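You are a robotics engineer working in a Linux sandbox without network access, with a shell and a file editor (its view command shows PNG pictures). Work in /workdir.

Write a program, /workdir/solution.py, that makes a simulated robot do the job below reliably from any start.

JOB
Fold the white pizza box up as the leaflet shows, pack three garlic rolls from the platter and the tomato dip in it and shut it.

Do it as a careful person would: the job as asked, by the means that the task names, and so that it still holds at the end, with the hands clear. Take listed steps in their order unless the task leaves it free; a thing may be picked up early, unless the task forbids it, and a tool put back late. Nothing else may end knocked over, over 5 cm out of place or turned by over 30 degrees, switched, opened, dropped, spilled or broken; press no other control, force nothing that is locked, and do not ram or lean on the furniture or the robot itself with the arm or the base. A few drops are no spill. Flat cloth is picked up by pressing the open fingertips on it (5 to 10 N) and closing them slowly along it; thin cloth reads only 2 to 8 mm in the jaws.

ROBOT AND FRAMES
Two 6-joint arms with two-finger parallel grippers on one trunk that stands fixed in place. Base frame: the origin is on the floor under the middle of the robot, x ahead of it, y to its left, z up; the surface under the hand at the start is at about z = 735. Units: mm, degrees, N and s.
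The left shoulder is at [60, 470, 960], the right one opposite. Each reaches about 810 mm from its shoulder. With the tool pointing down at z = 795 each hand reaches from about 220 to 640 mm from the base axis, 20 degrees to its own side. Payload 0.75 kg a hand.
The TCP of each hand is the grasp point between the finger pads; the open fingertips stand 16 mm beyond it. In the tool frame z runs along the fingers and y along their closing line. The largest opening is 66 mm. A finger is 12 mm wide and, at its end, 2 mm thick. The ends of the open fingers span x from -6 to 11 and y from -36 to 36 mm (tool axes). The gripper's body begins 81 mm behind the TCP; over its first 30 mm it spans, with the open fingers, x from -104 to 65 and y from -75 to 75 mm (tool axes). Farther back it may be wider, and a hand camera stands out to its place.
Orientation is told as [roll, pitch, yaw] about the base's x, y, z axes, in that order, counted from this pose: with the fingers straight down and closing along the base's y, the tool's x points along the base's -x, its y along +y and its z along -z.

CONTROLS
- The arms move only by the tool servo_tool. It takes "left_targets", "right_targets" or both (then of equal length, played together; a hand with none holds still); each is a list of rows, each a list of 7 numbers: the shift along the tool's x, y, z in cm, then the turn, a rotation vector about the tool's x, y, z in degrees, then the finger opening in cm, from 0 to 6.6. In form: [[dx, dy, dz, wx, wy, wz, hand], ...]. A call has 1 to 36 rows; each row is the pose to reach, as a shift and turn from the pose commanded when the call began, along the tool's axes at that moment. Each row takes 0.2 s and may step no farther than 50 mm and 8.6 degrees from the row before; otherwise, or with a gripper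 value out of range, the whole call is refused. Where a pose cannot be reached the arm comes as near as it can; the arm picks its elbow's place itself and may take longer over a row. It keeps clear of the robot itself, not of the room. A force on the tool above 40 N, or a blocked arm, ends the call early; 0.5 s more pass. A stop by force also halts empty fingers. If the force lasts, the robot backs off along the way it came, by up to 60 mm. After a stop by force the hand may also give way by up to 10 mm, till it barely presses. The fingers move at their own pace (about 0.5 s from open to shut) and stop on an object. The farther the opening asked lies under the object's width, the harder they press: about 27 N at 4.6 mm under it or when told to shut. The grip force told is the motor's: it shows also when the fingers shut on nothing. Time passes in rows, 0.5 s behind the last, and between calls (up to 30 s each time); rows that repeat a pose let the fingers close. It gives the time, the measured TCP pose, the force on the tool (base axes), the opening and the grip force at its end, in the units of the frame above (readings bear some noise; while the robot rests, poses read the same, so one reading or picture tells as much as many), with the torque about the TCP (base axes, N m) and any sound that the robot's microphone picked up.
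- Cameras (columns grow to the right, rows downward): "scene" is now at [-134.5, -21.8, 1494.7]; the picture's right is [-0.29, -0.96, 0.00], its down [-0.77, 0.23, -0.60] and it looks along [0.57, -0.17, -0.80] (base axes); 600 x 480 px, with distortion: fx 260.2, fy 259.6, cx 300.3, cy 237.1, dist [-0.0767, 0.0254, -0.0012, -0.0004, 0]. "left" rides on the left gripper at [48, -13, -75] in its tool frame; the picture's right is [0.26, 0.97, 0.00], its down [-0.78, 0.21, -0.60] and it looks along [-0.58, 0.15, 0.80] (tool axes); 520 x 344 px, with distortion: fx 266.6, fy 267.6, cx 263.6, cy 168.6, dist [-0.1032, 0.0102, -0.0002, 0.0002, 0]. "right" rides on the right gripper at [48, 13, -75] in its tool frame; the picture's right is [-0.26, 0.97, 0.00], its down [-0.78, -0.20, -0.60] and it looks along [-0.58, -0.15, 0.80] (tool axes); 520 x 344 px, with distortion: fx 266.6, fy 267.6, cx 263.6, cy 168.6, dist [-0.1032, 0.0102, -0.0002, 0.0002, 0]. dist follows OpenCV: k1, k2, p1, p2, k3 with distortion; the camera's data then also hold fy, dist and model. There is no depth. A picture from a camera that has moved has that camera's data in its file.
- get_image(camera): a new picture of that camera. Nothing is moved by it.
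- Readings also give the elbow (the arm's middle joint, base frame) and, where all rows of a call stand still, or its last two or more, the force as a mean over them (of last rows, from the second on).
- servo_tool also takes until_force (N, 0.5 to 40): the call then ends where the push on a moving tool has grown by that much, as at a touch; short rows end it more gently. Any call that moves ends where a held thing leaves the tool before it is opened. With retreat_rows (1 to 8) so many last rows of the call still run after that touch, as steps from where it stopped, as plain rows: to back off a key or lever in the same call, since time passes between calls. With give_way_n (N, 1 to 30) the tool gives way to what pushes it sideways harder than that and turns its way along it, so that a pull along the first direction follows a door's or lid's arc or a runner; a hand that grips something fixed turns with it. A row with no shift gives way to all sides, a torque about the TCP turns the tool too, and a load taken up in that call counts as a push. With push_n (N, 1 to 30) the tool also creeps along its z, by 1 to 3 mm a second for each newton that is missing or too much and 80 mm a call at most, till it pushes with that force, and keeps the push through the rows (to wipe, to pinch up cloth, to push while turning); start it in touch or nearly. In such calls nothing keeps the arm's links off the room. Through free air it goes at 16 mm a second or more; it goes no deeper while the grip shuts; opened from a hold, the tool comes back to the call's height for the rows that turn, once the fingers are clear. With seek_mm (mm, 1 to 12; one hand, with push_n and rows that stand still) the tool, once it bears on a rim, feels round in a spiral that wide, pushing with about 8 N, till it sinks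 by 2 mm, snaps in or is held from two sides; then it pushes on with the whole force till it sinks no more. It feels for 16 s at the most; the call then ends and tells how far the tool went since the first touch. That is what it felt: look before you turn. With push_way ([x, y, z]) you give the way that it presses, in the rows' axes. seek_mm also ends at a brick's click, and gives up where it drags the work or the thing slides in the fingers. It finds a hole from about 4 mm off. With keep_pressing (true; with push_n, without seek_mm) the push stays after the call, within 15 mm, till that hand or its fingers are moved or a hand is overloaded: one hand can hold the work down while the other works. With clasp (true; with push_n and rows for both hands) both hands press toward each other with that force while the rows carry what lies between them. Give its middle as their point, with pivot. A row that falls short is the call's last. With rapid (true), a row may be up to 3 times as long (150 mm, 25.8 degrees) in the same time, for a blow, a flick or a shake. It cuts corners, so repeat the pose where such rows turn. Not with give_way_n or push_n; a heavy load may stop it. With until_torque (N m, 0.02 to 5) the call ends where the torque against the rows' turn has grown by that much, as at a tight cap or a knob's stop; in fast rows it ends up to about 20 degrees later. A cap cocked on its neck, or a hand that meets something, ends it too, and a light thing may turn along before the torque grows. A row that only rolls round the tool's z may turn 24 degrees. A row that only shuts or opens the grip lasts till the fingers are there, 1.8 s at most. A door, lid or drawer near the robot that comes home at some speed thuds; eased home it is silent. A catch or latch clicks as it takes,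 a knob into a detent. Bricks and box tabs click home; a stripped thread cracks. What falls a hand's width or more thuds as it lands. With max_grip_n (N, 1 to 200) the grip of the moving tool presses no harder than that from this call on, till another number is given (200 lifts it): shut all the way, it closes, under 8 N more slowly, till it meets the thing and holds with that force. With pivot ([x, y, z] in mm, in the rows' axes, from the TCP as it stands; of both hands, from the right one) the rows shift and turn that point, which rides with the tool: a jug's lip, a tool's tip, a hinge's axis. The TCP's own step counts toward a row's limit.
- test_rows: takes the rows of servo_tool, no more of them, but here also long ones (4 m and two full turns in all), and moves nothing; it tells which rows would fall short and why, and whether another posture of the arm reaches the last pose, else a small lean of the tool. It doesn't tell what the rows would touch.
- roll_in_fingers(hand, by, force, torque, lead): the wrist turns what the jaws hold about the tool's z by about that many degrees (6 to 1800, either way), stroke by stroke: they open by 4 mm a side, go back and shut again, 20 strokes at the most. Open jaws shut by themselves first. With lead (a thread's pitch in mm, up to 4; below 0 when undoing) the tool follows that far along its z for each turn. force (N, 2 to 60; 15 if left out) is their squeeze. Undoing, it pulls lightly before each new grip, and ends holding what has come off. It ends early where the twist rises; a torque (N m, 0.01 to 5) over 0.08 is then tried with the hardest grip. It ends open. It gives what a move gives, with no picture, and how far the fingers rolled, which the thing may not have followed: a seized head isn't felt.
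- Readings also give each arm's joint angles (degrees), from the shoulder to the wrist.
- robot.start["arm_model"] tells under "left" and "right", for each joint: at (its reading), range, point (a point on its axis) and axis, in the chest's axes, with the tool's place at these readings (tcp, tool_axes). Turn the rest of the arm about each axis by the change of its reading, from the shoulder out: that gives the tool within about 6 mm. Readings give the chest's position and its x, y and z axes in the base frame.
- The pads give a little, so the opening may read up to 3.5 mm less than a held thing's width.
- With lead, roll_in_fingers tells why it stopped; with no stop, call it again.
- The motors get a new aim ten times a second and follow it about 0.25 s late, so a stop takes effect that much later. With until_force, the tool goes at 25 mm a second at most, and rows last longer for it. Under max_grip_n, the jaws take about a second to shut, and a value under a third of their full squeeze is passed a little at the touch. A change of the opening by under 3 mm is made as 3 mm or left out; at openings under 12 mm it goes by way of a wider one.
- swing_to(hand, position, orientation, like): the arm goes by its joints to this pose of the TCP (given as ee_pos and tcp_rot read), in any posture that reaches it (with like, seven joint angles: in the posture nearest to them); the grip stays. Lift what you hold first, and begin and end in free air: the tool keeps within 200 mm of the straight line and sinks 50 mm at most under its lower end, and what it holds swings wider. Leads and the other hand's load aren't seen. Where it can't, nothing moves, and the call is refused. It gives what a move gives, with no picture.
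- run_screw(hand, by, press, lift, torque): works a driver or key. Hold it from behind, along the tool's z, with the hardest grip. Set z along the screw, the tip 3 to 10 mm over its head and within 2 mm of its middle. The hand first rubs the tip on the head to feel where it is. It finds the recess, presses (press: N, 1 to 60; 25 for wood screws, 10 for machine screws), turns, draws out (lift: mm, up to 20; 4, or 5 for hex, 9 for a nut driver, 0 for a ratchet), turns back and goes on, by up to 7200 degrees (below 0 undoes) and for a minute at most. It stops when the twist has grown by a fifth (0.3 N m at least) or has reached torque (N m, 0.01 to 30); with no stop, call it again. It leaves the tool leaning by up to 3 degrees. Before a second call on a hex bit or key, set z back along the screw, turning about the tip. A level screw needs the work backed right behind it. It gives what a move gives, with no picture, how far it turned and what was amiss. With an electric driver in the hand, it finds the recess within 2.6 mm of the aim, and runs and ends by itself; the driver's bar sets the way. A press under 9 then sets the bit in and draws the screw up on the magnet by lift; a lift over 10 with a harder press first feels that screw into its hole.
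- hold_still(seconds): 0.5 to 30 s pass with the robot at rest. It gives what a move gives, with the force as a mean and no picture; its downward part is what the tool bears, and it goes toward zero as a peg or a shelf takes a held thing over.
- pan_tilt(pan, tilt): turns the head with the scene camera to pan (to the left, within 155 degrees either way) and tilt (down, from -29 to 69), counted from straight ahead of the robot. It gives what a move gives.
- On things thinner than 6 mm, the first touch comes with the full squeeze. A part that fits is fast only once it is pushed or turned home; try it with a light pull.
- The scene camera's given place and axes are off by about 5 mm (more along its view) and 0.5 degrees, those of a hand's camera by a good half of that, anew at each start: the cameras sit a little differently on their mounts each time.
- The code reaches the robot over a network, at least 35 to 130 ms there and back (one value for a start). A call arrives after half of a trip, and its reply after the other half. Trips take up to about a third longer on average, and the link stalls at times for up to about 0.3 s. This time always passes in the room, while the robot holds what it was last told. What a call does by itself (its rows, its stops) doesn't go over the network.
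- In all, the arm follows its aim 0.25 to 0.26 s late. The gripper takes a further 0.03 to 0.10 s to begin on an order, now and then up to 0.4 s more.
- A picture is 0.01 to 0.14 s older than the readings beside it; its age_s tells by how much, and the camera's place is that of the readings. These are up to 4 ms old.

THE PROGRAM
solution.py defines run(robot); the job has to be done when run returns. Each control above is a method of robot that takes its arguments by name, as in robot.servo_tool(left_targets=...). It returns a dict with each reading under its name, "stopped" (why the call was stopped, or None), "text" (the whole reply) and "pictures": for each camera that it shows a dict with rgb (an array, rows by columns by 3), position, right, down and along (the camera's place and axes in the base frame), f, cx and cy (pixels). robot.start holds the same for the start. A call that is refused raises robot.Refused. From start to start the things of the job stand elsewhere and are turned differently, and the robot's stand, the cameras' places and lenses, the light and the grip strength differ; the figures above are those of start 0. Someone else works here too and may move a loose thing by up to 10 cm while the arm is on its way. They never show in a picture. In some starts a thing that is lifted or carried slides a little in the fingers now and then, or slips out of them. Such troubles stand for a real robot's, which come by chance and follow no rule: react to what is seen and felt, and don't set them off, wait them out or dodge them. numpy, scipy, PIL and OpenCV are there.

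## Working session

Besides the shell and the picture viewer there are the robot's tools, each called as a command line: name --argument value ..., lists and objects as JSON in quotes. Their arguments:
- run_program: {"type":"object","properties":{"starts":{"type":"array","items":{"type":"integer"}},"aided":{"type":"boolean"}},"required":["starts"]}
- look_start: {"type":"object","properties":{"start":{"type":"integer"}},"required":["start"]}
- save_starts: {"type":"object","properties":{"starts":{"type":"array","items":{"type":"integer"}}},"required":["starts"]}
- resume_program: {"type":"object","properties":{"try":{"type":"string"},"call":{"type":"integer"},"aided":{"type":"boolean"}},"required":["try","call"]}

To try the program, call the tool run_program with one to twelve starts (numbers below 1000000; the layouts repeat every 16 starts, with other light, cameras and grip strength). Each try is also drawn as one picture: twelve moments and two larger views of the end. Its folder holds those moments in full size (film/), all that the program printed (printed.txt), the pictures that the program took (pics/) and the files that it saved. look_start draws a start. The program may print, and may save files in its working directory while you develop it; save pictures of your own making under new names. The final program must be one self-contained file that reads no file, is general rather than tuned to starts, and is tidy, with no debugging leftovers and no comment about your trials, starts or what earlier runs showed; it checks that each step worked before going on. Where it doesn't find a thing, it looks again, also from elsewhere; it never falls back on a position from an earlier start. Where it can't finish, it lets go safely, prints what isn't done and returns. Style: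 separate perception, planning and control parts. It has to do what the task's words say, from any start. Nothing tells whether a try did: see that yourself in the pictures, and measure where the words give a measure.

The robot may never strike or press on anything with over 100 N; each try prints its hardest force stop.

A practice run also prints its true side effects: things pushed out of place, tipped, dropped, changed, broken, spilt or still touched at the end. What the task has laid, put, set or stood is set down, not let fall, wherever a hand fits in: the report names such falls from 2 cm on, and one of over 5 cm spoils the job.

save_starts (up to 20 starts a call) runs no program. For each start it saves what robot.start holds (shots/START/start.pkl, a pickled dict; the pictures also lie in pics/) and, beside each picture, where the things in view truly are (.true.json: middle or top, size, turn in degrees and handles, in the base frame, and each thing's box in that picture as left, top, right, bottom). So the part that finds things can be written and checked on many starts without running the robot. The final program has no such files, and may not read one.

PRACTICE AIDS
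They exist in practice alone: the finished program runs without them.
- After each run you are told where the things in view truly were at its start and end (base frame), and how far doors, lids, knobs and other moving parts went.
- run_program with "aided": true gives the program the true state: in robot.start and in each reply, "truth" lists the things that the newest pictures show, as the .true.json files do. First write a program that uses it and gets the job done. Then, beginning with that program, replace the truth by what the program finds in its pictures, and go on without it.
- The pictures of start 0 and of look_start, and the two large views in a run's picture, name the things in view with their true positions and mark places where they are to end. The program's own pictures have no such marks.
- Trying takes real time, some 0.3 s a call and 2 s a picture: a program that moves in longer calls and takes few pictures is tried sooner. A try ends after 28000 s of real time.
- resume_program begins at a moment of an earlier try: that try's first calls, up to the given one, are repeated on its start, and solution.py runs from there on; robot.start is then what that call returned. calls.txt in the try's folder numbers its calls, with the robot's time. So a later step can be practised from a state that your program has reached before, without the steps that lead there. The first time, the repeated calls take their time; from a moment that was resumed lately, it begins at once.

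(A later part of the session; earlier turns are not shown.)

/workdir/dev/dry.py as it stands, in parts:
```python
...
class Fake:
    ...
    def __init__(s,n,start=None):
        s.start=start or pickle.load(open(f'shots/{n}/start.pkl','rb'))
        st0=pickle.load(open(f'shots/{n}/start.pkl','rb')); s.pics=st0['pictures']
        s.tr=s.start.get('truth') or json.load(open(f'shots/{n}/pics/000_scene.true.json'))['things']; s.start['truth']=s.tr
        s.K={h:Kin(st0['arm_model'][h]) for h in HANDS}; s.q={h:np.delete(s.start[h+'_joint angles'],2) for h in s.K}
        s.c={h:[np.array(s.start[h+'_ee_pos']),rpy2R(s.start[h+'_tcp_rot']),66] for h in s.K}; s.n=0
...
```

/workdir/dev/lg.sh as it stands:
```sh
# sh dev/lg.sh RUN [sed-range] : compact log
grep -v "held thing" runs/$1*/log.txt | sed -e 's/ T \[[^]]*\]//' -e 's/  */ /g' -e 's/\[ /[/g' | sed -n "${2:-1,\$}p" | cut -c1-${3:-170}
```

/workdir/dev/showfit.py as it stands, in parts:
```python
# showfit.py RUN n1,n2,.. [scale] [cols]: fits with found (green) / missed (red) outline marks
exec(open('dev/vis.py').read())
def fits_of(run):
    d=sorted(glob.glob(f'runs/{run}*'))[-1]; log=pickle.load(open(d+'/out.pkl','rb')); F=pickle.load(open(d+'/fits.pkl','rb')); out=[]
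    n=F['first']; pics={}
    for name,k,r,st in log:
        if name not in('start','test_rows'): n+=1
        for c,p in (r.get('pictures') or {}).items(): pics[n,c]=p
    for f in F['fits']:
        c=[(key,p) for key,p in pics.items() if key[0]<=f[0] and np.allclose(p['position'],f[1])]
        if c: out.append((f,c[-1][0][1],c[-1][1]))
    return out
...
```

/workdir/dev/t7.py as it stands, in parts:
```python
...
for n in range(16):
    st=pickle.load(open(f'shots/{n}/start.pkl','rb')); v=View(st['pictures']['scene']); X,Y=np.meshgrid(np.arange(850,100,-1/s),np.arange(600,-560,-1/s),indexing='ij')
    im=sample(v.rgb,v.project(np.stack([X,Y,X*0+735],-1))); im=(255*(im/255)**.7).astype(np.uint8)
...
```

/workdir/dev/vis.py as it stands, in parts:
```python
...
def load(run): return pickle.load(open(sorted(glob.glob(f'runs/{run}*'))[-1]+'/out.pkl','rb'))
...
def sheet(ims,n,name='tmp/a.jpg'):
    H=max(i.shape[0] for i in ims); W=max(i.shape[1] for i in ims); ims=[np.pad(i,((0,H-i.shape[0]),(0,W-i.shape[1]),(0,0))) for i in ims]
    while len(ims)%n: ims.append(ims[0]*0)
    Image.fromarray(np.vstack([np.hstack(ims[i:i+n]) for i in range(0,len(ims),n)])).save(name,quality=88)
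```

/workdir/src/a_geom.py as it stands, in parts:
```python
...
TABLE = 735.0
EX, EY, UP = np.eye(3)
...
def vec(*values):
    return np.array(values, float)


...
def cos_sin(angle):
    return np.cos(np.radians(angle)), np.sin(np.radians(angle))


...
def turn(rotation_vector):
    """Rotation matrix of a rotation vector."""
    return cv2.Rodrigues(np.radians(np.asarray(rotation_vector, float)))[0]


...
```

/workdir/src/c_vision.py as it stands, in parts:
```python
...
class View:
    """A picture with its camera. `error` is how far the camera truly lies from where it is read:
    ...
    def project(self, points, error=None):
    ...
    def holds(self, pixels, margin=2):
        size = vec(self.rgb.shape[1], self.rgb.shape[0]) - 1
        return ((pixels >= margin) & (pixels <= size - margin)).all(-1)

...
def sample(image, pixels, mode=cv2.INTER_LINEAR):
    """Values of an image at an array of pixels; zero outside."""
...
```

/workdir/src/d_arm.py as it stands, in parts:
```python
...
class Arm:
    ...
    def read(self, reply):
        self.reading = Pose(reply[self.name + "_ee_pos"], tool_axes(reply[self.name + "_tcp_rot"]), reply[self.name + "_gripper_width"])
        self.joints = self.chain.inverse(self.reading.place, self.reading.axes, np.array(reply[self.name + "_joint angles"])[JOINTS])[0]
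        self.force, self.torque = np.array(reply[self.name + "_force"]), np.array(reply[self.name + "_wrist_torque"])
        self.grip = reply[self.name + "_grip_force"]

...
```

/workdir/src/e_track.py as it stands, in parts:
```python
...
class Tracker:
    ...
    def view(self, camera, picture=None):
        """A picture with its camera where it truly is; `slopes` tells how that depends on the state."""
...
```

View /workdir/tmp/a.jpg

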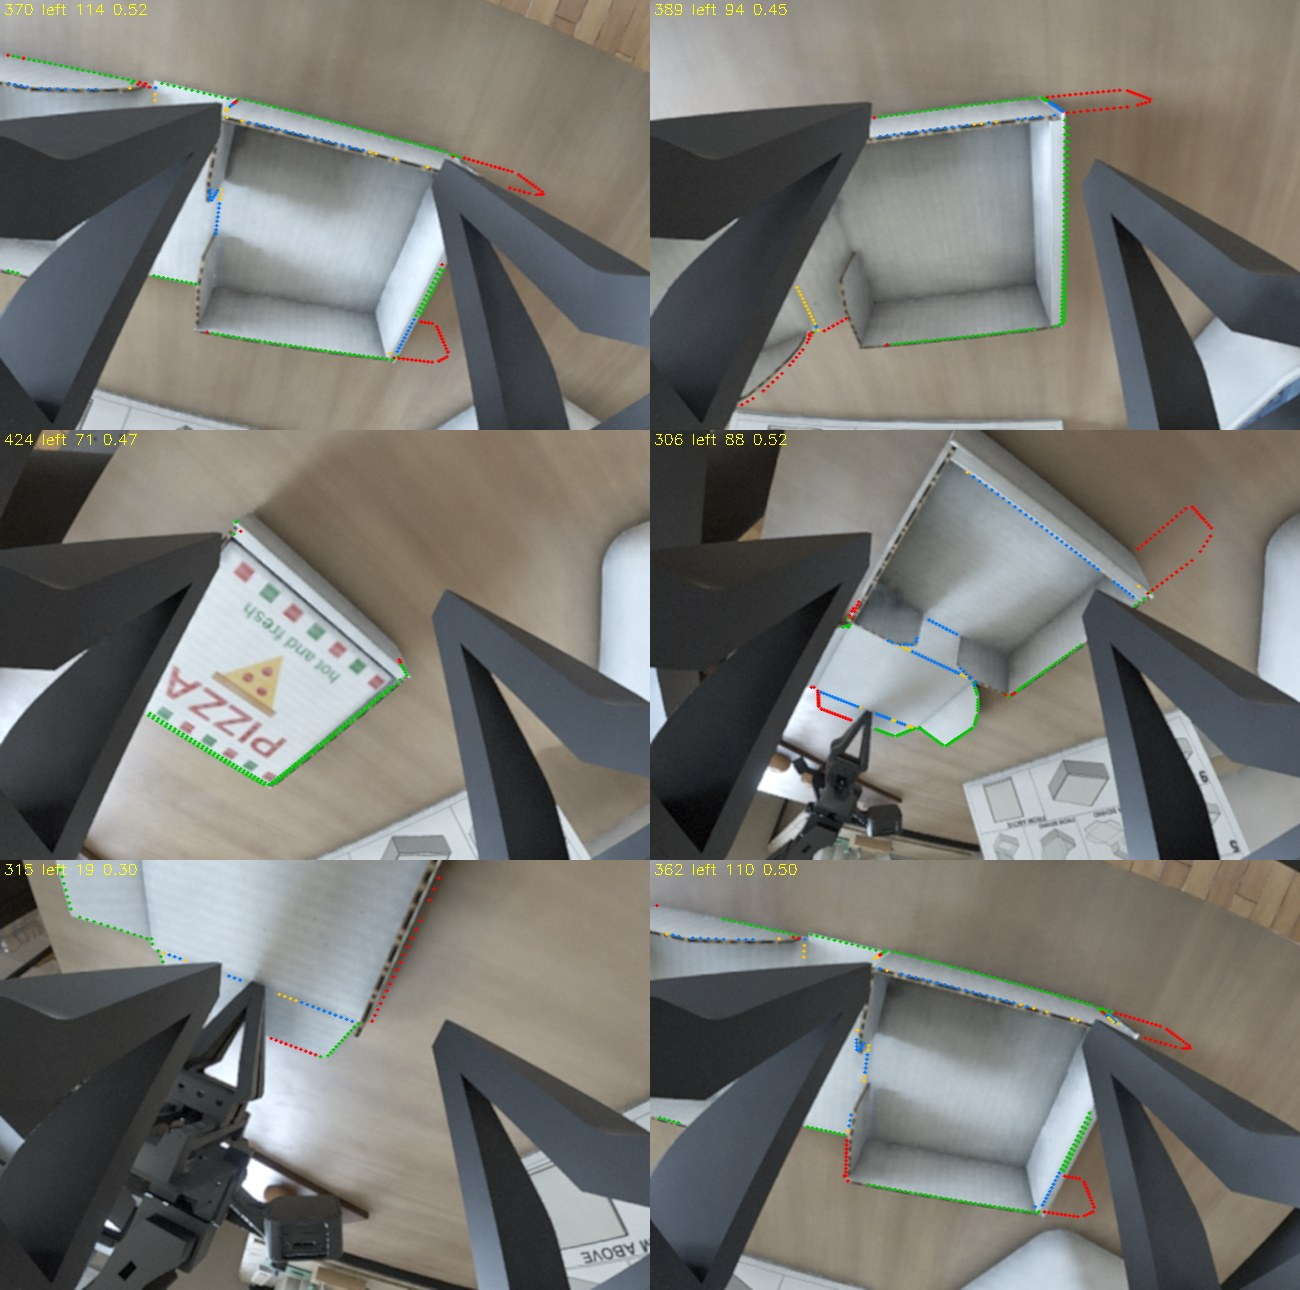

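```bash
cd /workdir && cat > tmp/r.py <<'E'
exec(open('dev/vis.py').read())
def rect(v,x0,x1,y0,y1,z,mm=2.5):
    X,Y=np.meshgrid(np.arange(x1,x0,-mm),np.arange(y1,y0,-mm),indexing='ij')
    return sample(v.rgb,v.project(np.stack([X,Y,0*X+z],-1)))
ims=[]
for n in range(16):
    st=pickle.load(open(f'shots/{n}/start.pkl','rb')); v=View(st['pictures']['scene'])
    im=rect(v,180,800,-640,130,762).astype(np.uint8); cv2.putText(im,str(n),(3,14),0,.5,(255,255,0)); ims.append(im)
    T=json.load(open(f'shots/{n}/pics/000_scene.true.json'))['things']
    p=[t for t in T if t['name']=='platter'][0]; c=np.array(p['centre'][:2]); R=turn(UP*p['yaw'])[:2,:2]
    cs=np.array([c+R@(a*50,b*165) for a in(-1,1) for b in(-1,1)])
    print(n,'corner',cs[cs[:,1].argmax()].round(),[(t['name'][0],int(t['centre'][0]),int(t['centre'][1]),int(np.hypot(t['centre'][0]-60,t['centre'][1]+470))) for t in T if t['name'] in('garlic roll','tomato dip')],{t['name'] for t in T if 'pizza' not in t['name']}-{'garlic roll','tomato dip','platter'})
sheet(ims,4)
E
python3 tmp/r.py
```

```text
0 corner [ 372. -256.] [('g', 451, -365, 404), ('g', 519, -407, 463), ('g', 384, -322, 356), ('t', 587, -450, 527)] set()
1 corner [ 366. -179.] [('g', 332, -466, 272), ('g', 354, -389, 304), ('g', 377, -312, 354), ('t', 400, -236, 412)] set()
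2 corner [ 346. -149.] [('g', 433, -252, 432), ('g', 362, -215, 395), ('g', 503, -290, 478), ('t', 574, -328, 533)] set()Traceback (most recent call last):
  File "/workdir/tmp/r.py", line 10, in <module>
    p=[t for t in T if t['name']=='platter'][0]; c=np.array(p['centre'][:2]); R=turn(UP*p['yaw'])[:2,:2]
      ~~~~~~~~~~~~~~~~~~~~~~~~~~~~~~~~~~~~~~^^^
IndexError: list index out of range
```

View /workdir/tmp/a.jpg

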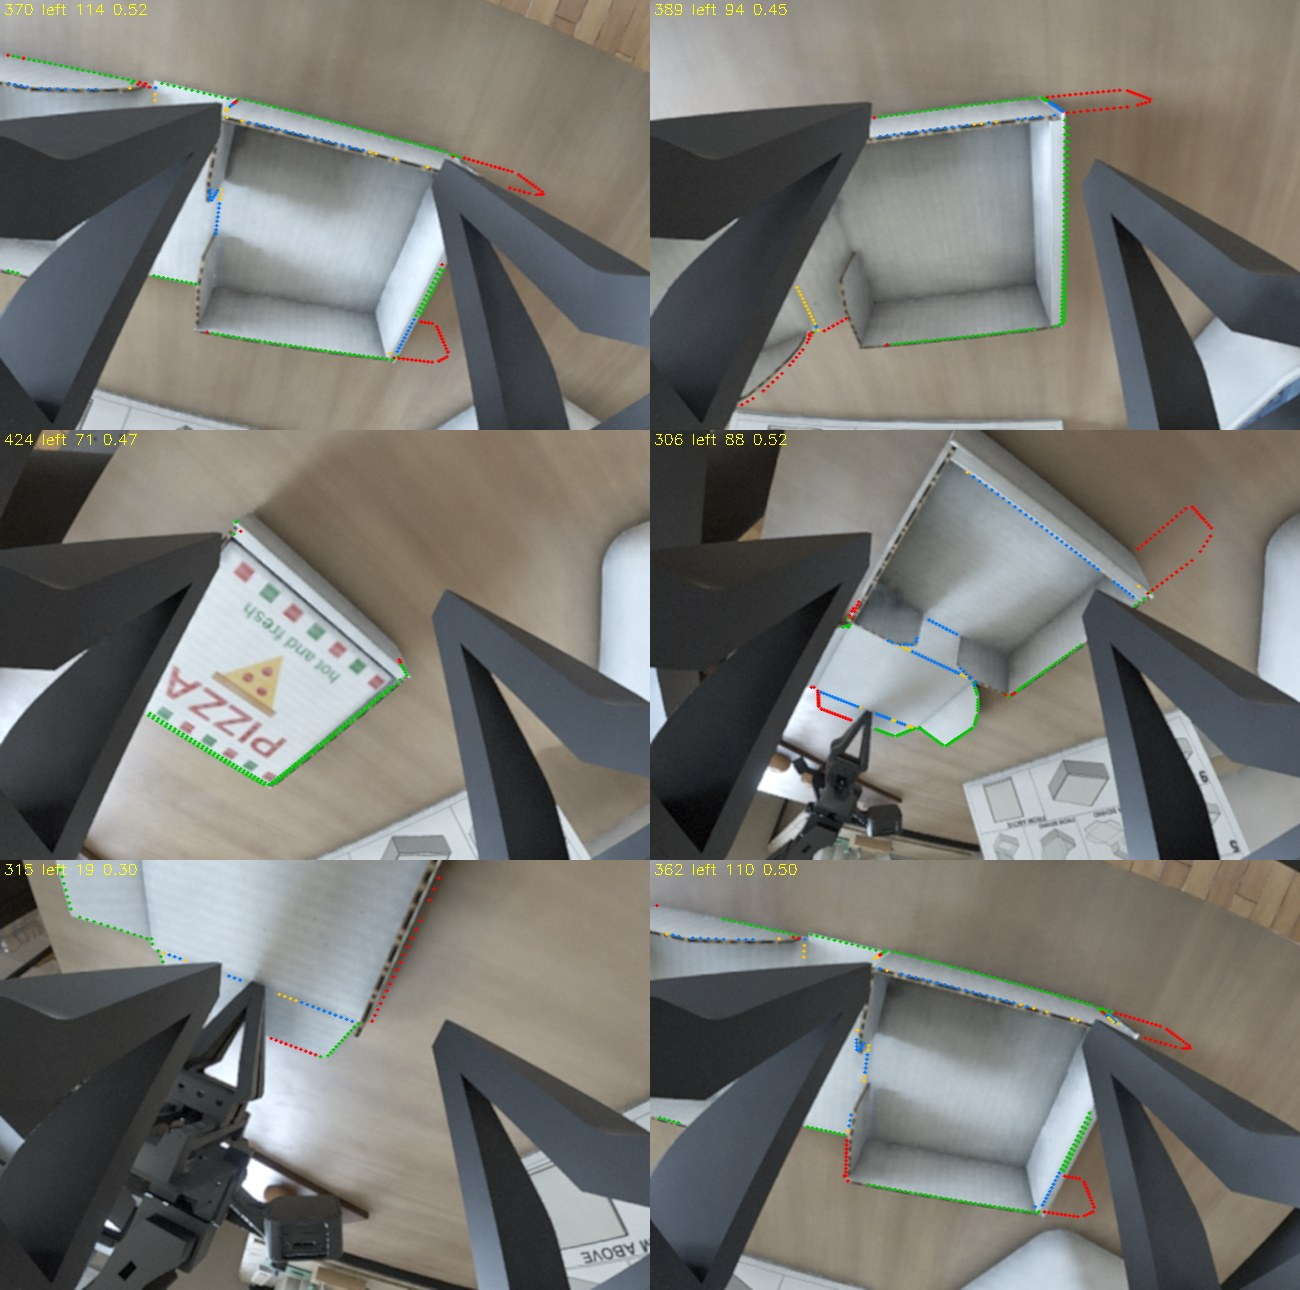

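```bash
cd /workdir && python3 - <<'E'
s=open('tmp/r.py').read()
s=s.replace("T=json.load(open(f'shots/{n}/pics/000_scene.true.json'))['things']","T=list({(t['name'],tuple(t['centre'])):t for c in('scene','right','left') for t in json.load(open(f'shots/{n}/pics/000_{c}.true.json'))['things']}.values())")
open('tmp/r.py','w').write(s)
E
python3 tmp/r.py
```

```text
Traceback (most recent call last):
  File "/workdir/tmp/r.py", line 9, in <module>
    T=list({(t['name'],tuple(t['centre'])):t for c in('scene','right','left') for t in json.load(open(f'shots/{n}/pics/000_{c}.true.json'))['things']}.values())
                             ~^^^^^^^^^^
KeyError: 'centre'
```

```bash
cd /workdir && sed -i "s/\['things'\]}.values())/['things'] if 'centre' in t}.values())/" tmp/r.py && python3 tmp/r.py
```

```text
0 corner [ 372. -256.] [('g', 451, -365, 404), ('g', 519, -407, 463), ('g', 384, -322, 356), ('t', 587, -450, 527)] set()
1 corner [ 366. -179.] [('g', 332, -466, 272), ('g', 354, -389, 304), ('g', 377, -312, 354), ('t', 400, -236, 412)] set()
2 corner [ 346. -149.] [('g', 433, -252, 432), ('g', 362, -215, 395), ('g', 503, -290, 478), ('t', 574, -328, 533)] set()Traceback (most recent call last):
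  File "/workdir/tmp/r.py", line 10, in <module>
    p=[t for t in T if t['name']=='platter'][0]; c=np.array(p['centre'][:2]); R=turn(UP*p['yaw'])[:2,:2]
      ~~~~~~~~~~~~~~~~~~~~~~~~~~~~~~~~~~~~~~^^^
IndexError: list index out of range
```

```bash
cd /workdir && cat > tmp/r.py <<'E'
exec(open('dev/vis.py').read())
def rect(v,x0,x1,y0,y1,z,mm=2.5):
    X,Y=np.meshgrid(np.arange(x1,x0,-mm),np.arange(y1,y0,-mm),indexing='ij')
    return sample(v.rgb,v.project(np.stack([X,Y,0*X+z],-1)))
ims=[]
for n in range(16):
    st=pickle.load(open(f'shots/{n}/start.pkl','rb')); v=View(st['pictures']['scene'])
    im=rect(v,180,800,-640,130,762).astype(np.uint8); cv2.putText(im,str(n),(3,14),0,.5,(255,255,0)); ims.append(im)
    T=list({(t['name'],tuple(t['centre'])):t for c in('scene','right','left') for t in json.load(open(f'shots/{n}/pics/000_{c}.true.json'))['things'] if 'centre' in t}.values())
    p=[t for t in T if t['name']=='platter']; co=None
    if p:
        p=p[0]; c=np.array(p['centre'][:2]); R=turn(UP*p['yaw'])[:2,:2]
        cs=np.array([c+R@(a*50,b*165) for a in(-1,1) for b in(-1,1)]); co=cs[cs[:,1].argmax()].round()
    print(n,'corner',co,[(t['name'][0],int(t['centre'][0]),int(t['centre'][1]),int(np.hypot(t['centre'][0]-60,t['centre'][1]+470))) for t in T if t['name'] in('garlic roll','tomato dip')])
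sheet(ims,4)
E
python3 tmp/r.py
```

```text
0 corner [ 372. -256.] [('g', 451, -365, 404), ('g', 519, -407, 463), ('g', 384, -322, 356), ('t', 587, -450, 527)]
1 corner [ 366. -179.] [('g', 332, -466, 272), ('g', 354, -389, 304), ('g', 377, -312, 354), ('t', 400, -236, 412)]
2 corner [ 346. -149.] [('g', 433, -252, 432), ('g', 362, -215, 395), ('g', 503, -290, 478), ('t', 574, -328, 533)]
3 corner None [('g', 288, -295, 287), ('g', 447, -312, 418), ('g', 368, -303, 350), ('t', 527, -320, 490)]
4 corner [ 283. -170.] [('g', 378, -264, 378), ('g', 452, -295, 429), ('g', 305, -233, 340), ('t', 525, -326, 486)]
5 corner [ 653. -189.] [('g', 454, -260, 446), ('g', 534, -252, 521), ('g', 614, -244, 598), ('t', 375, -268, 374)]
6 corner [ 685. -186.] [('g', 483, -247, 478), ('g', 563, -243, 551), ('g', 643, -238, 627), ('t', 403, -251, 406)]
7 corner None [('g', 330, -322, 307), ('g', 476, -259, 466), ('g', 403, -290, 387), ('t', 550, -227, 546)]
8 corner [ 605. -226.] [('g', 572, -283, 545), ('g', 493, -300, 465), ('g', 415, -317, 386), ('t', 337, -335, 308)]
9 corner None [('g', 513, -250, 503), ('g', 434, -237, 440), ('g', 592, -263, 570), ('t', 671, -275, 641)]
10 corner [ 277. -191.] [('g', 376, -377, 329), ('g', 430, -437, 371), ('g', 323, -317, 304), ('t', 270, -258, 298)]
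11 corner [ 758. -268.] [('g', 572, -366, 522), ('g', 649, -346, 601), ('g', 494, -385, 442), ('t', 727, -327, 682)]
12 corner [ 487. -178.] [('g', 408, -287, 393), ('g', 475, -244, 472), ('g', 340, -329, 313), ('t', 272, -372, 233)]
13 corner None [('g', 561, -308, 526), ('g', 660, -182, 665), ('g', 611, -245, 595), ('t', 512, -371, 462)]
14 corner [ 419. -156.] [('g', 445, -219, 459), ('g', 412, -291, 394), ('g', 378, -364, 335), ('t', 345, -436, 287)]
15 corner [ 702. -209.] [('g', 658, -260, 633), ('g', 498, -263, 484), ('g', 578, -262, 558), ('t', 418, -265, 412)]
```

View /workdir/tmp/a.jpg

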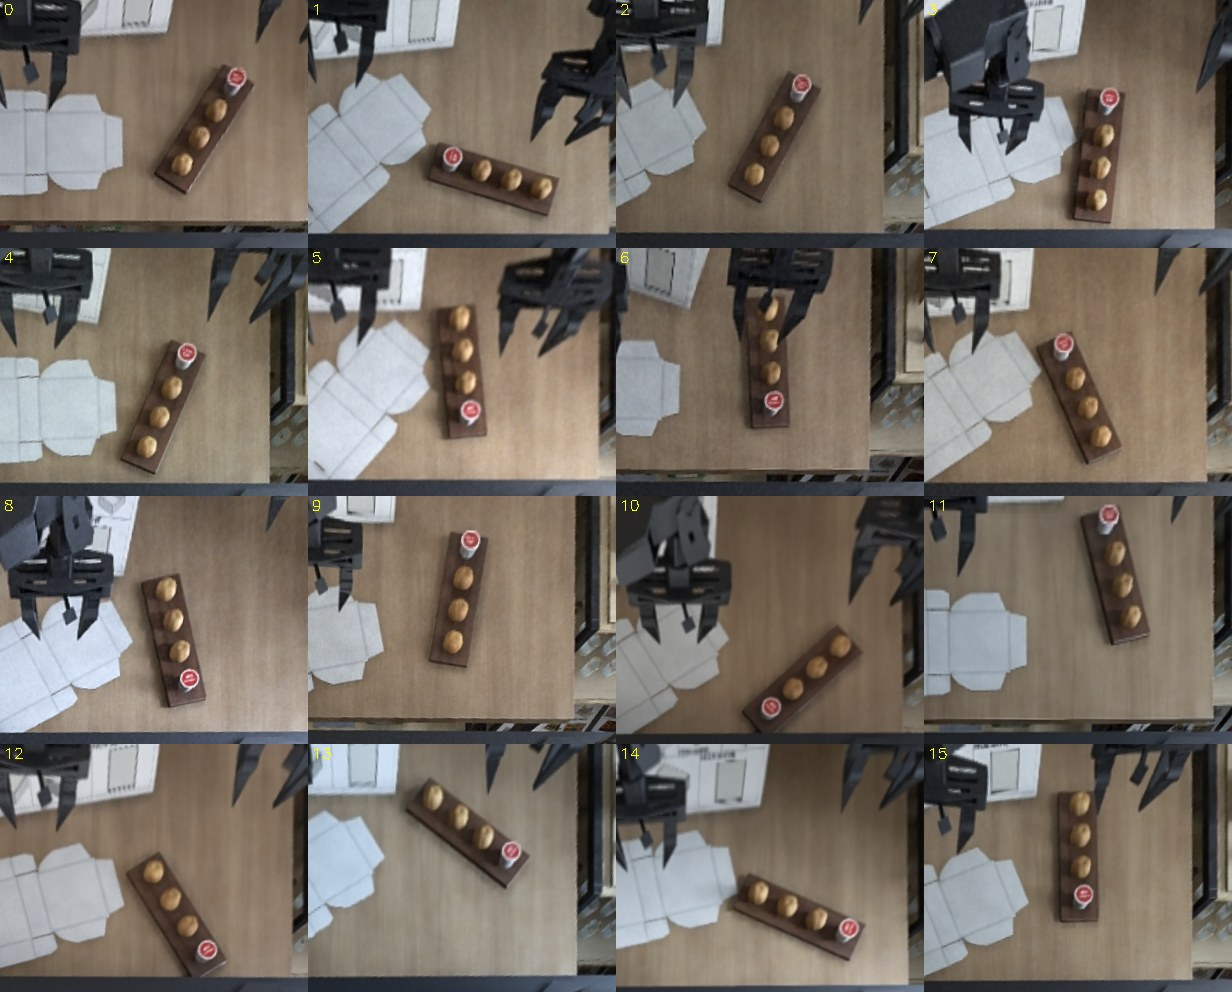

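```bash
cd /workdir && cat > src/c_wares.py <<'E'


# ----------------------------------------------------------------------------------------------
# Perception: the food
# ----------------------------------------------------------------------------------------------

PLATTER = 12.0


class Food:
    """A kind of round food: the pair of colour channels whose ratio sets it off, and the height and radius of what shows."""

    def __init__(self, name, channels, height, radius, contrast):
        self.name, self.channels, self.height, self.radius, self.contrast = name, channels, height, radius, contrast


ROLL = Food("garlic roll", (1, 2), 14.0, 23.0, 0.13)
DIP = Food("tomato dip", (0, 1), 26.0, 18.0, 0.22)


def find_food(view, food, centre, reach, ground=PLATTER, step=2.0):
    """Where such food stands within `reach` of `centre`, if it stands `ground` above the table; the clearest first."""
    margin = food.radius + 14
    line = np.arange(-reach - margin, reach + margin + 0.1, step)
    grid = np.stack(np.meshgrid(centre[0] + line, centre[1] + line, [TABLE + ground + food.height], indexing="ij"), -1)[:, :, 0]
    pixels = view.project(grid)
    colours = np.log(sample(cv2.GaussianBlur(view.rgb, (0, 0), 0.7), pixels) + 10)
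    tint = colours[..., food.channels[0]] - colours[..., food.channels[1]]
    span = np.arange(-int(margin / step), int(margin / step) + 1) * step
    radius, sector = np.hypot(span, span[:, None]), (np.arctan2(span, span[:, None]) * 4 / np.pi).round() % 8

    def mean(mask):
        return cv2.filter2D(tint, -1, (mask / mask.sum()).astype(np.float32))

    disc = mean(radius < food.radius)
    ring = np.sort([mean((np.abs(radius - food.radius - 6.5) < 3.5) & (sector == k)) for k in range(8)], axis=0)
    halves = np.min([mean((radius < food.radius - 4) & (sector // 2 == k)) for k in range(4)], axis=0)
    score = (disc - ring.mean(0)) * view.holds(pixels, 4)
    found = []
    for i, j in np.argwhere((score == cv2.dilate(score, np.ones((15, 15)))) & (score > food.contrast)):
        if halves[i, j] - ring[5, i, j] > food.contrast / 2 and np.abs(grid[i, j, :2] - centre[:2]).max() <= reach:
            found.append((score[i, j], grid[i, j] - UP * food.height))
    return [place for _, place in sorted(found, key=lambda pair: -pair[0])]


def ground_under(view, place):
    """Whether a piece of food stands on the dark platter or on the table: the height of that."""
    angles = np.arange(0, 360, 10)
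    circle = np.c_[(*cos_sin(angles), 0 * angles)]
    near, far = (sample(view.rgb, view.project(place + circle * radius)).sum(1) for radius in (37, 90))
    return PLATTER if np.median(near) < 0.72 * np.percentile(far, 70) else 0.0
E
cat > tmp/r.py <<'E'
exec(open('dev/vis.py').read())
import inspect
src=open('src/c_wares.py').read().replace("return [place for _, place in sorted(found, key=lambda pair: -pair[0])]","return sorted(found, key=lambda pair: -pair[0])"); exec(src)
for n in range(16):
    st=pickle.load(open(f'shots/{n}/start.pkl','rb'))
    T=list({(t['name'],tuple(t['centre'])):t for c in('scene','right','left') for t in json.load(open(f'shots/{n}/pics/000_{c}.true.json'))['things'] if 'centre' in t}.values())
    line=''
    for cam in('scene','right'):
      v=View(st['pictures'][cam]); line+=' |'
      for food in(ROLL,DIP):
        tr=np.array([t['centre'][:2] for t in T if t['name']==food.name]); t0=time.time()
        for s,p in find_food(v,food,vec(500,-300),290):
            d=np.linalg.norm(tr-p[:2],axis=1).min(); line+=' %s%.2f/%d%s'%(food.name[0],s,d,'' if ground_under(v,p) else 'T') if d<35 else ' FALSE(%s%.2f %d,%d)'%(food.name[0],s,*p[:2])
    print(n,line)
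print(time.time()-t0)
E
python3 tmp/r.py
```

```text
0  | t0.30/12 | g0.20/16 g0.19/21 g0.17/8 t0.50/23
1  | g0.17/21 g0.14/20 g0.13/19 t0.41/8 | g0.23/18 g0.19/9 g0.16/13
2  | t0.28/6 | g0.22/11 g0.21/11 t0.48/10
3  | g0.14/13 t0.37/20 | g0.19/15 g0.16/8 g0.14/11 t0.55/6
4  | t0.38/6 | g0.19/4 g0.17/6 FALSE(g0.17 277,-559) t0.60/12
5  | t0.31/13 | g0.17/14 t0.65/10
6  | t0.34/11 | FALSE(g0.22 391,-485) g0.20/30 FALSE(g0.19 291,-393) FALSE(g0.15 581,-209) FALSE(g0.13 685,-201) t0.65/24
7  | g0.13/19 t0.31/11 | g0.20/13 g0.17/6 g0.16/9
8  | g0.14/7 t0.43/3 | g0.17/15
9  | g0.15/10 t0.37/7 |
10  | t0.34/4 | g0.23/14 g0.20/18 g0.16/24
11  | g0.14/8 t0.27/15 | g0.19/1 g0.17/3 g0.16/7 t0.51/12
12  | t0.39/12 | g0.22/6 g0.20/7 g0.17/16
13  | t0.31/12 | g0.15/20 t0.52/17
14  | g0.14/17 t0.35/14 | g0.19/11
15  | FALSE(g0.14 761,-549) t0.36/2 | FALSE(g0.22 291,-537) FALSE(g0.19 333,-575) g0.18/14 g0.15/18 t0.59/12
0.09201908111572266
```

```bash
cd /workdir && cat > tmp/r2.py <<'E'
exec(open('dev/vis.py').read())
ims=[]
for n in (0,4,6,10,13,15):
    st=pickle.load(open(f'shots/{n}/start.pkl','rb'))
    T=list({(t['name'],tuple(t['centre'])):t for c in('scene','right','left') for t in json.load(open(f'shots/{n}/pics/000_{c}.true.json'))['things'] if 'centre' in t}.values())
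    for cam in('scene','right'):
        v=View(st['pictures'][cam]); tr=np.array([t['centre'] for t in T if t['name']=='garlic roll'],float)
        f=find_food(v,Food('r',(1,2),14,23,0.05),tr[0],30)
        if not f: continue
        a=np.arange(0,360,10); c=np.c_[(*cos_sin(a),0*a)]
        print(n,cam,[np.median(sample(v.rgb,v.project(f[0]+UP*14+c*r)),axis=0).round() for r in(5,16,35,110)])
    ims.append(v.rgb.astype(np.uint8)[::-1,::-1])
sheet([cv2.resize(i,None,fx=.8,fy=.8) for i in ims],3)
E
python3 tmp/r2.py
```

```text
0 scene [array([83., 56., 32.], dtype=float32), array([87., 61., 38.], dtype=float32), array([70., 51., 39.], dtype=float32), array([126., 109.,  91.], dtype=float32)]
0 right [array([144., 113.,  76.], dtype=float32), array([155., 125.,  83.], dtype=float32), array([73., 56., 47.], dtype=float32), array([95., 87., 84.], dtype=float32)]
4 scene [array([127.,  95.,  61.], dtype=float32), array([106.,  80.,  49.], dtype=float32), array([81., 63., 50.], dtype=float32), array([135., 123., 101.], dtype=float32)]
4 right [array([130., 105.,  72.], dtype=float32), array([131., 104.,  70.], dtype=float32), array([63., 49., 41.], dtype=float32), array([70., 60., 57.], dtype=float32)]
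6 scene [array([105.,  79.,  56.], dtype=float32), array([87., 65., 43.], dtype=float32), array([67., 51., 39.], dtype=float32), array([116., 101.,  83.], dtype=float32)]
6 right [array([116.,  92.,  66.], dtype=float32), array([99., 82., 56.], dtype=float32), array([59., 46., 43.], dtype=float32), array([83., 73., 64.], dtype=float32)]
10 scene [array([118.,  87.,  55.], dtype=float32), array([107.,  80.,  51.], dtype=float32), array([62., 46., 35.], dtype=float32), array([111.,  93.,  75.], dtype=float32)]
10 right [array([125., 103.,  74.], dtype=float32), array([122.,  96.,  68.], dtype=float32), array([59., 48., 43.], dtype=float32), array([105.,  97.,  85.], dtype=float32)]
13 scene [array([88., 67., 43.], dtype=float32), array([86., 65., 43.], dtype=float32), array([64., 51., 42.], dtype=float32), array([137., 126., 115.], dtype=float32)]
13 right [array([131., 100.,  69.], dtype=float32), array([115.,  89.,  59.], dtype=float32), array([56., 41., 34.], dtype=float32), array([123., 107.,  92.], dtype=float32)]
15 scene [array([124.,  98.,  65.], dtype=float32), array([119.,  94.,  64.], dtype=float32), array([87., 69., 49.], dtype=float32), array([119., 103.,  87.], dtype=float32)]
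15 right [array([162., 129.,  85.], dtype=float32), array([161., 125.,  84.], dtype=float32), array([67., 50., 38.], dtype=float32), array([116.,  98.,  79.], dtype=float32)]
```

View /workdir/tmp/a.jpg

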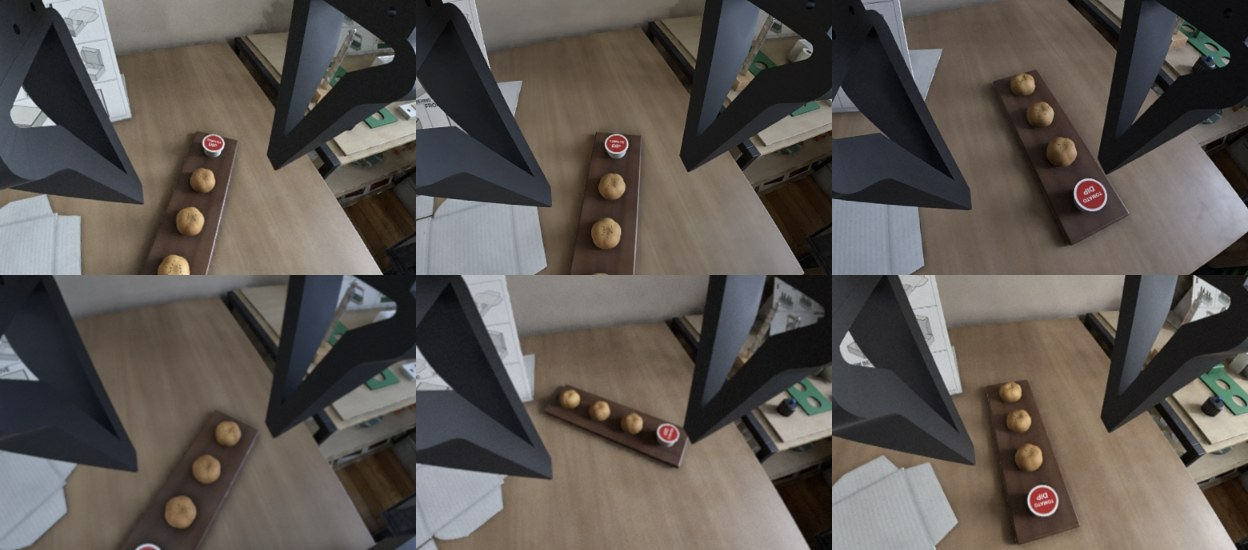

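```bash
cd /workdir && cat > src/c_wares.py <<'E'


# ----------------------------------------------------------------------------------------------
# Perception: the food
# ----------------------------------------------------------------------------------------------

PLATTER = 12.0


class Food:
    """A kind of round food: the mix of red, green and blue that sets it off, and the height and radius of what shows."""

    def __init__(self, name, mix, height, radius, contrast):
        self.name, self.mix, self.height, self.radius, self.contrast = name, np.float32(mix), height, radius, contrast


ROLL = Food("garlic roll", (0.3, 0.7, -1), 14.0, 23.0, 0.075)
DIP = Food("tomato dip", (1, -1.5, 0.5), 26.0, 18.0, 0.16)


def find_food(view, food, centre, reach, ground=PLATTER, step=2.0):
    """Where such food stands within `reach` of `centre`, if it stands `ground` above the table; the clearest first."""
    margin = food.radius + 14
    line = np.arange(-reach - margin, reach + margin + 0.1, step)
    grid = np.stack(np.meshgrid(centre[0] + line, centre[1] + line, [TABLE + ground + food.height], indexing="ij"), -1)[:, :, 0]
    pixels = view.project(grid)
    image = cv2.GaussianBlur(view.rgb, (0, 0), 0.7)
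    everything = image[::4, ::4].reshape(-1, 3)
    bright = everything[everything.mean(1) > np.percentile(everything.mean(1), 55)]
    wood = np.percentile(bright @ food.mix / bright.mean(1), 75)
    colours = sample(image, pixels) / np.median(bright.mean(1))
    tint = colours @ food.mix
    span = np.arange(-int(margin / step), int(margin / step) + 1) * step
    radius, sector = np.hypot(span, span[:, None]), (np.arctan2(span, span[:, None]) * 4 / np.pi).round() % 8

    def mean(values, mask):
        return cv2.filter2D(values, -1, (mask / mask.sum()).astype(np.float32))

    disc = mean(tint, radius < food.radius)
    ring = np.sort([mean(tint, (np.abs(radius - food.radius - 6.5) < 3.5) & (sector == k)) for k in range(8)], axis=0)
    weakest = np.min([mean(tint, (radius < food.radius - 4) & (sector // 2 == k)) for k in range(4)], axis=0)
    score = (disc - ring.mean(0)) * view.holds(pixels, 4)
    good = (score == cv2.dilate(score, np.ones((15, 15)))) & (score > food.contrast) & (weakest - ring[5] > food.contrast / 3)
    good &= disc > (wood + 0.12) * mean(colours.mean(2), radius < food.radius)
    good &= np.abs(grid[..., :2] - centre[:2]).max(-1) <= reach
    return list(grid[good][np.argsort(-score[good])] - UP * food.height)


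def ground_under(view, place):
    """Whether a piece of food stands on the dark platter or on the table: the height of that."""
    angles = np.arange(0, 360, 10)
    circle = np.c_[(*cos_sin(angles), 0 * angles)]
    near, far = (sample(view.rgb, view.project(place + circle * radius)).sum(1) for radius in (37, 90))
    return PLATTER if np.percentile(near, 60) < 0.75 * np.percentile(far, 75) else 0.0
E
sed -i 's/^src=.*/src=open("src\/c_wares.py").read().replace("return list(grid[good][np.argsort(-score[good])] - UP * food.height)","return zip(score[good],grid[good]-UP*food.height)"); exec(src)/' tmp/r.py; python3 tmp/r.py
```

```text
0  | g0.16/10 g0.13/11 g0.13/12 t0.34/9 | g0.20/9 g0.25/14 g0.22/18 t0.52/23
1  | g0.21/9 g0.20/8 g0.21/7 t0.60/8 | g0.26/20 g0.25/16 g0.27/10
2  | g0.18/5 g0.14/6 g0.14/6 t0.31/6 | g0.27/13 FALSE(g0.10 475,-561) g0.26/11 t0.50/10
3  | g0.15/17 g0.15/19 g0.15/22 t0.46/20 | g0.26/17 g0.22/14 g0.22/9 t0.51/6
4  | g0.20/4 g0.18/5 g0.18/8 t0.46/7 | g0.26/3 g0.25/6 t0.60/12
5  | g0.14/13 g0.13/17 g0.15/17 t0.40/13 | g0.24/12 g0.23/15 g0.22/21 t0.65/10
6  | g0.12/16 g0.13/15 g0.12/27T t0.37/11 | FALSE(g0.09 385,-483) g0.20/29 FALSE(g0.18 589,-215) FALSE(g0.18 681,-203) t0.65/24
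7  | g0.19/7 g0.16/7 g0.16/10 t0.38/11 | g0.25/9 g0.26/6 g0.25/7 t0.33/8
8  | g0.14/4 g0.12/3 g0.15/5 t0.48/3 | g0.30/13
9  | g0.16/5 g0.14/6 g0.13/7 t0.31/9 |
10  | g0.14/4 g0.14/6 g0.14/6 t0.32/4 | g0.29/14 g0.26/18 g0.26/25
11  | g0.13/9 g0.11/9 g0.12/14 t0.30/15 | g0.25/2 g0.22/5 g0.21/10 t0.47/12
12  | g0.15/12 g0.15/11 g0.17/13 t0.38/12 | g0.17/13 g0.27/6 g0.27/7
13  | g0.12/10 g0.13/12 g0.13/11 t0.40/12 | g0.19/18 g0.19/18 g0.21/15 t0.54/17
14  | g0.18/15 g0.18/18 g0.20/17 t0.54/14 | g0.14/13 g0.35/7
15  | g0.14/2 g0.13/1 g0.14/3 t0.41/2 | FALSE(g0.08 289,-535) g0.20/13 g0.19/17 g0.21/21 t0.55/12
0.1108236312866211
```

```bash
cd /workdir && sed -i 's/14.0, 23.0, 0.075/14.0, 23.0, 0.085/' src/c_wares.py && sh dev/lg.sh 035 '17,38p' 150; echo; sh dev/lg.sh 036 '1,$p' 150; echo; sh dev/lg.sh 034 '1,26p' 150
```

```text
sed: -e expression #1, char 7: extra characters after command
sed: -e expression #1, char 5: extra characters after command
sed: -e expression #1, char 6: extra characters after command
```

```bash
cd /workdir && sh dev/lg.sh 035 '17,38' 150; echo; sh dev/lg.sh 036 '1,$' 150; echo; sh dev/lg.sh 034 '1,22' 150
```

```text
197 390s inspect fit 86 0.74 est (388,182,6) I=13 Sf=87 Eff=89 Ebf=87 Sn=89 Efn=92 Ebn=84 | (393,181,6) I=13 Sf=86 Eff=90 Ebf=88 Sn=92 Efn=90 Ebn=87
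198 394s MARK tip [-11 38 146] F [-2 2 0] g 66/0 | (393,181,6) I=13 Sf=86 Eff=90 Ebf=88 Sn=92 Efn=90 Ebn=87
200 395s inspect fit 99 0.79 est (387,182,6) I=13 Sf=87 Eff=89 Sn=89 Efn=92 | (393,181,6) I=13 Sf=86 Eff=90 Sn=92 Efn=90
203 402s hold tip [-5 -46 3] F [9 12 26] g 0/24 | (393,181,6) I=13 Sf=86 Eff=90 Sn=92 Efn=90
208 408s scoop want [184. 4.] at [187. 6.] fit 100 0.74 est (387,182,6) I=13 Sf=87 Eff=89 Sn=89 Efn=92 | (393,180,6) I=13 Sf=86 Eff=90 Sn=92 Efn=90
209 410s scoop want [175. 22.] at [178. 24.] tip [-8 157 51] F [2 1 -3] g 66/1 | (393,180,6) F=7 T=4 I=18 Sf=86 Eff=90 Sn=92 Efn=90
210 411s scoop want [163. 41.] at [167. 44.] tip [-7 147 70] F [3 2 -3] g 66/0 | (393,180,6) F=16 T=8 I=23 Sf=86 Eff=90 Sn=92 Efn=90
211 413s scoop want [148. 54.] at [154. 56.] tip [-5 134 82] F [2 4 0] g 66/1 | (393,180,6) F=26 T=10 I=27 Sf=86 Eff=90 Sn=92 Efn=90
212 414s scoop want [131. 66.] at [136. 70.] tip [-6 115 96] F [-1 3 -1] g 66/1 | (393,180,5) F=42 T=10 I=27 Sf=86 Eff=90 Sn=92 Efn=90
213 416s scoop want [112. 77.] at [116. 80.] tip [-5 94 105] F [-1 2 -2] g 66/0 | (393,180,5) F=58 T=8 I=24 Sf=86 Eff=90 Sn=92 Efn=90
214 418s scoop want [90. 82.] at [95. 86.] tip [-3 71 109] F [0 2 -2] g 66/1 | (393,180,5) F=74 T=7 I=23 Sf=86 Eff=90 Sn=92 Efn=90
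215 419s scoop want [71. 82.] at [74. 87.] tip [-1 49 108] F [-3 2 2] g 66/0 | (393,180,5) F=88 T=7 I=22 Sf=86 Eff=90 Sn=92 Efn=90
216 421s scoop want [61. 76.] at [66. 79.] tip [0 40 99] F [-2 3 4] g 66/0 | (393,180,5) F=90 T=13 I=30 Sf=86 Eff=90 Sn=92 Efn=90
217 422s scoop want [54. 68.] at [58. 72.] tip [0 32 91] F [-2 2 7] g 66/0 | (393,180,5) F=90 T=29 I=35 Sf=86 Eff=91 Sn=92 Efn=90
218 423s scoop want [49. 59.] at [54. 62.] tip [0 27 81] F [-2 1 6] g 66/0 | (393,180,5) F=90 T=50 I=35 Sf=86 Eff=92 Sn=92 Efn=90
219 424s scoop want [48. 47.] at [55. 49.] tip [0 27 66] F [-2 0 5] g 66/0 | (393,180,5) F=89 T=79 I=34 Sf=88 Eff=92 Sn=91 Efn=90
220 425s scoop want [48. 39.] at [57. 41.] tip [0 28 57] F [-1 1 5] g 66/0 | (393,180,5) F=89 T=96 I=33 Sf=90 Eff=91 Sn=91 Efn=90
221 428s back tip [-7 121 129] F [1 0 -1] g 66/0 | (393,179,5) F=50 T=47 I=17 Sf=90 Eff=90 Sn=91 Efn=90
224 431s front want [127. 66.] 54 tip [-5 132 67] F [-2 0 2] g 54/0 | (393,179,5) F=50 T=47 I=17 Sf=90 Eff=90 Sn=91 Efn=90
225 433s front want [109. 62.] 56 tip [-8 110 62] F [-2 1 2] g 57/0 | (393,179,5) F=57 T=57 I=18 Sf=90 Eff=90 Sn=91 Efn=90
226 434s front want [90. 58.] 56 tip [-8 93 57] F [-2 2 2] g 57/0 | (393,179,5) F=67 T=63 I=19 Sf=90 Eff=90 Sn=91 Efn=90
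227 435s front want [71. 54.] 46 tip [-7 75 52] F [-2 3 3] g 47/0 | (393,179,5) F=77 T=70 I=22 Sf=90 Eff=90 Sn=91 Efn=90

224 431s front want [127. 67.] 58 tip [-5 131 69] F [-2 0 1] g 57/0 | (393,179,5) F=50 T=47 I=17 Sf=90 Eff=90 Sn=91 Efn=90
225 432s front want [104. 64.] 58 tip [-6 106 65] F [-1 1 1] g 57/0 | (393,179,5) F=59 T=56 I=18 Sf=90 Eff=90 Sn=91 Efn=90
226 433s front want [86. 58.] 58 tip [-6 89 57] F [-2 1 1] g 58/1 | (393,179,5) F=67 T=65 I=20 Sf=90 Eff=90 Sn=91 Efn=90
227 435s front want [67. 52.] 50 tip [-2 73 53] F [-2 1 0] g 50/1 | (393,179,5) F=77 T=70 I=22 Sf=90 Eff=90 Sn=91 Efn=90
228 437s front want [61. 46.] 50 tip [-1 66 46] F [-2 2 2] g 50/0 | (393,179,5) F=85 T=78 I=23 Sf=90 Eff=90 Sn=91 Efn=90
229 438s front want [59. 39.] 49 tip [-1 65 39] F [-2 3 2] g 50/0 | (393,179,5) F=89 T=85 I=25 Sf=90 Eff=90 Sn=91 Efn=90
230 439s front want [60. 32.] 47 tip [0 66 32] F [-3 3 2] g 47/0 | (393,179,5) F=89 T=94 I=27 Sf=90 Eff=90 Sn=91 Efn=90
231 441s front want [62. 24.] 43 tip [0 68 26] F [1 -1 4] g 43/0 | (392,179,5) F=89 T=97 I=34 Sf=90 Eff=90 Sn=91 Efn=90
232 442s front want [64. 18.] 37 tip [0 69 20] F [-1 -1 5] g 38/0 | (392,179,5) F=89 T=98 I=44 Sf=90 Eff=90 Sn=91 Efn=90
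233 443s front want [66. 13.] 33 tip [0 72 13] F [0 -1 4] g 33/0 | (392,179,5) F=89 T=98 I=54 Sf=90 Eff=90 Sn=91 Efn=90
234 444s front want [68. 9.] 30 tip [0 71 10] F [-2 0 4] g 30/1 | (392,179,5) F=89 T=97 I=58 Sf=90 Eff=90 Sn=91 Efn=90
235 445s shut 26 tip [1 74 10] F [-1 1 2] g 25/8 | (392,179,5) F=89 T=97 I=63 Sf=90 Eff=90 Sn=91 Efn=90
236 447s shut 21 tip [1 75 11] F [1 -3 1] g 21/15 | (392,179,5) F=89 T=86 I=79 Sf=90 Eff=90 Sn=91 Efn=90
239 451s shut 16 tip [-2 80 11] F [4 1 -1] g 10/3 | (392,179,5) F=90 T=80 I=99 Sf=90 Eff=90 Sn=91 Efn=90
240 452s shut 11 tip [-3 81 11] F [2 -2 -5] g 8/25 | (392,179,5) F=90 T=81 I=99 Sf=90 Eff=90 Sn=91 Efn=90
241 454s shut 10 tip [-3 81 11] F [4 -2 -5] g 8/25 | (392,179,5) F=90 T=81 I=99 Sf=90 Eff=90 Sn=91 Efn=90
242 455s open tip [-3 80 14] F [2 -2 -2] g 30/0 | (392,179,5) F=90 T=81 I=98 Sf=90 Eff=90 Sn=91 Efn=90
243 457s done tip [-4 80 115] F [0 0 -1] g 66/0 | (392,179,5) F=90 T=81 I=98 Sf=90 Eff=90 Sn=91 Efn=90
246 461s inspect fit 84 0.62 est (386,182,6) F=90 T=81 I=98 Sf=90 Eff=90 Sn=91 Efn=90 | (392,179,5) F=90 T=81 I=98 Sf=90 Eff=90 Sn=91 Efn=90

 97 174s inspect fit 134 0.76 est (385,181,7) Sf=33 Sn=64 FIX Sf | (392,181,6) Sf=47 Sn=62
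100 181s hold tip [-5 -50 3] F [5 6 26] g 0/24 | (392,181,6) Sf=47 Sn=62
104 188s push 93 r43 fit 111 0.66 est (385,181,7) Sf=47 Sn=64 FIX Sf | (392,181,6) Sf=96 Sn=62
105 190s push 135 r45 tip [26 32 34] F [3 0 4] g 38/2 | (391,181,6) Sf=136 Eff=-2 Ebf=-2 Sn=62
106 192s press 146 r45 tip [23 32 28] F [8 -1 17] g 32/3 | (391,181,6) Sf=146 Eff=-22 Ebf=-22 Sn=62
107 193s press 161 r45 tip [17 32 18] F [12 -6 16] g 32/5 | (391,181,6) Sf=161 Eff=-76 Ebf=-76 Sn=62
108 194s press 162 r45 tip [17 32 16] F [8 -2 30] g 32/4 | (391,181,6) Sf=162 Eff=-79 Ebf=-79 Sn=62
 STOP 109 ['press_side:1313', 'run:1328'] row 2 (left hand): the force on the tool passed its limit at 42 N (th
110 196s press 159 r46 tip [18 33 19] F [-2 2 9] g 30/0 | (391,180,6) Sf=159 Eff=-75 Ebf=-75 Sn=62
112 200s set fit 70 0.75 est (384,181,7) Sf=91 Sn=64 FIX Eff FIX Ebf | (391,180,6) Sf=92 Eff=-41 Ebf=-41 Sn=62
115 206s push 92 r49 tip [-55 27 56] F [-3 1 0] g 66/0 | (391,180,6) Sf=92 Eff=-41 Ebf=-41 Sn=90
116 209s push 132 r47 tip [-40 26 37] F [-4 -1 1] g 38/1 | (391,180,6) Sf=92 Eff=-41 Ebf=-41 Sn=130
117 210s press 147 r49 tip [-33 26 29] F [-7 3 17] g 31/2 | (391,180,6) Sf=92 Eff=-41 Ebf=-41 Sn=145 Efn=-21 Ebn=-21
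118 212s press 161 r48 tip [-28 26 19] F [-3 -1 17] g 30/1 | (391,180,6) Sf=92 Eff=-41 Ebf=-41 Sn=160 Efn=-73 Ebn=-73
119 213s press 163 r49 tip [-27 27 17] F [-5 2 26] g 31/2 | (391,180,6) Sf=92 Eff=-41 Ebf=-41 Sn=162 Efn=-79 Ebn=-79
120 214s press 163 r49 tip [-27 26 17] F [-4 2 33] g 31/2 | (391,180,6) Sf=92 Eff=-41 Ebf=-41 Sn=162 Efn=-79 Ebn=-79
 STOP 121 ['press_side:1313', 'run:1328'] row 2 (left hand): the force on the tool passed its limit at 41 N (th
122 216s press 161 r49 tip [-28 26 19] F [-2 3 11] g 30/1 | (391,180,6) Sf=92 Eff=-41 Ebf=-41 Sn=160 Efn=-78 Ebn=-78
124 220s set fit 77 0.54 est (384,180,7) Sf=91 Eff=-41 Ebf=-41 Sn=94 FIX Efn FIX Ebn | (391,180,6) Sf=92 Eff=-41 Ebf=-41 Sn=93 Efn=-43 Ebn=-43
124 220s MARK tip [-66 28 119] F [0 0 -2] g 66/0 | (391,180,6) Sf=92 Eff=-41 Ebf=-41 Sn=93 Efn=-43 Ebn=-43
126 225s hover inner fit 45 0.79 est (384,181,7) Sf=91 Eff=-41 Ebf=-41 Sn=94 Efn=-43 Ebn=-43 | (391,179,6) Sf=92 Eff=-41 Ebf=-41 Sn=93 Efn=-43 Ebn=-43
129 230s down tip [-11 138 2] F [2 2 22] g 66/0 | (391,179,6) Sf=92 Eff=-41 Ebf=-41 Sn=93 Efn=-43 Ebn=-43
```

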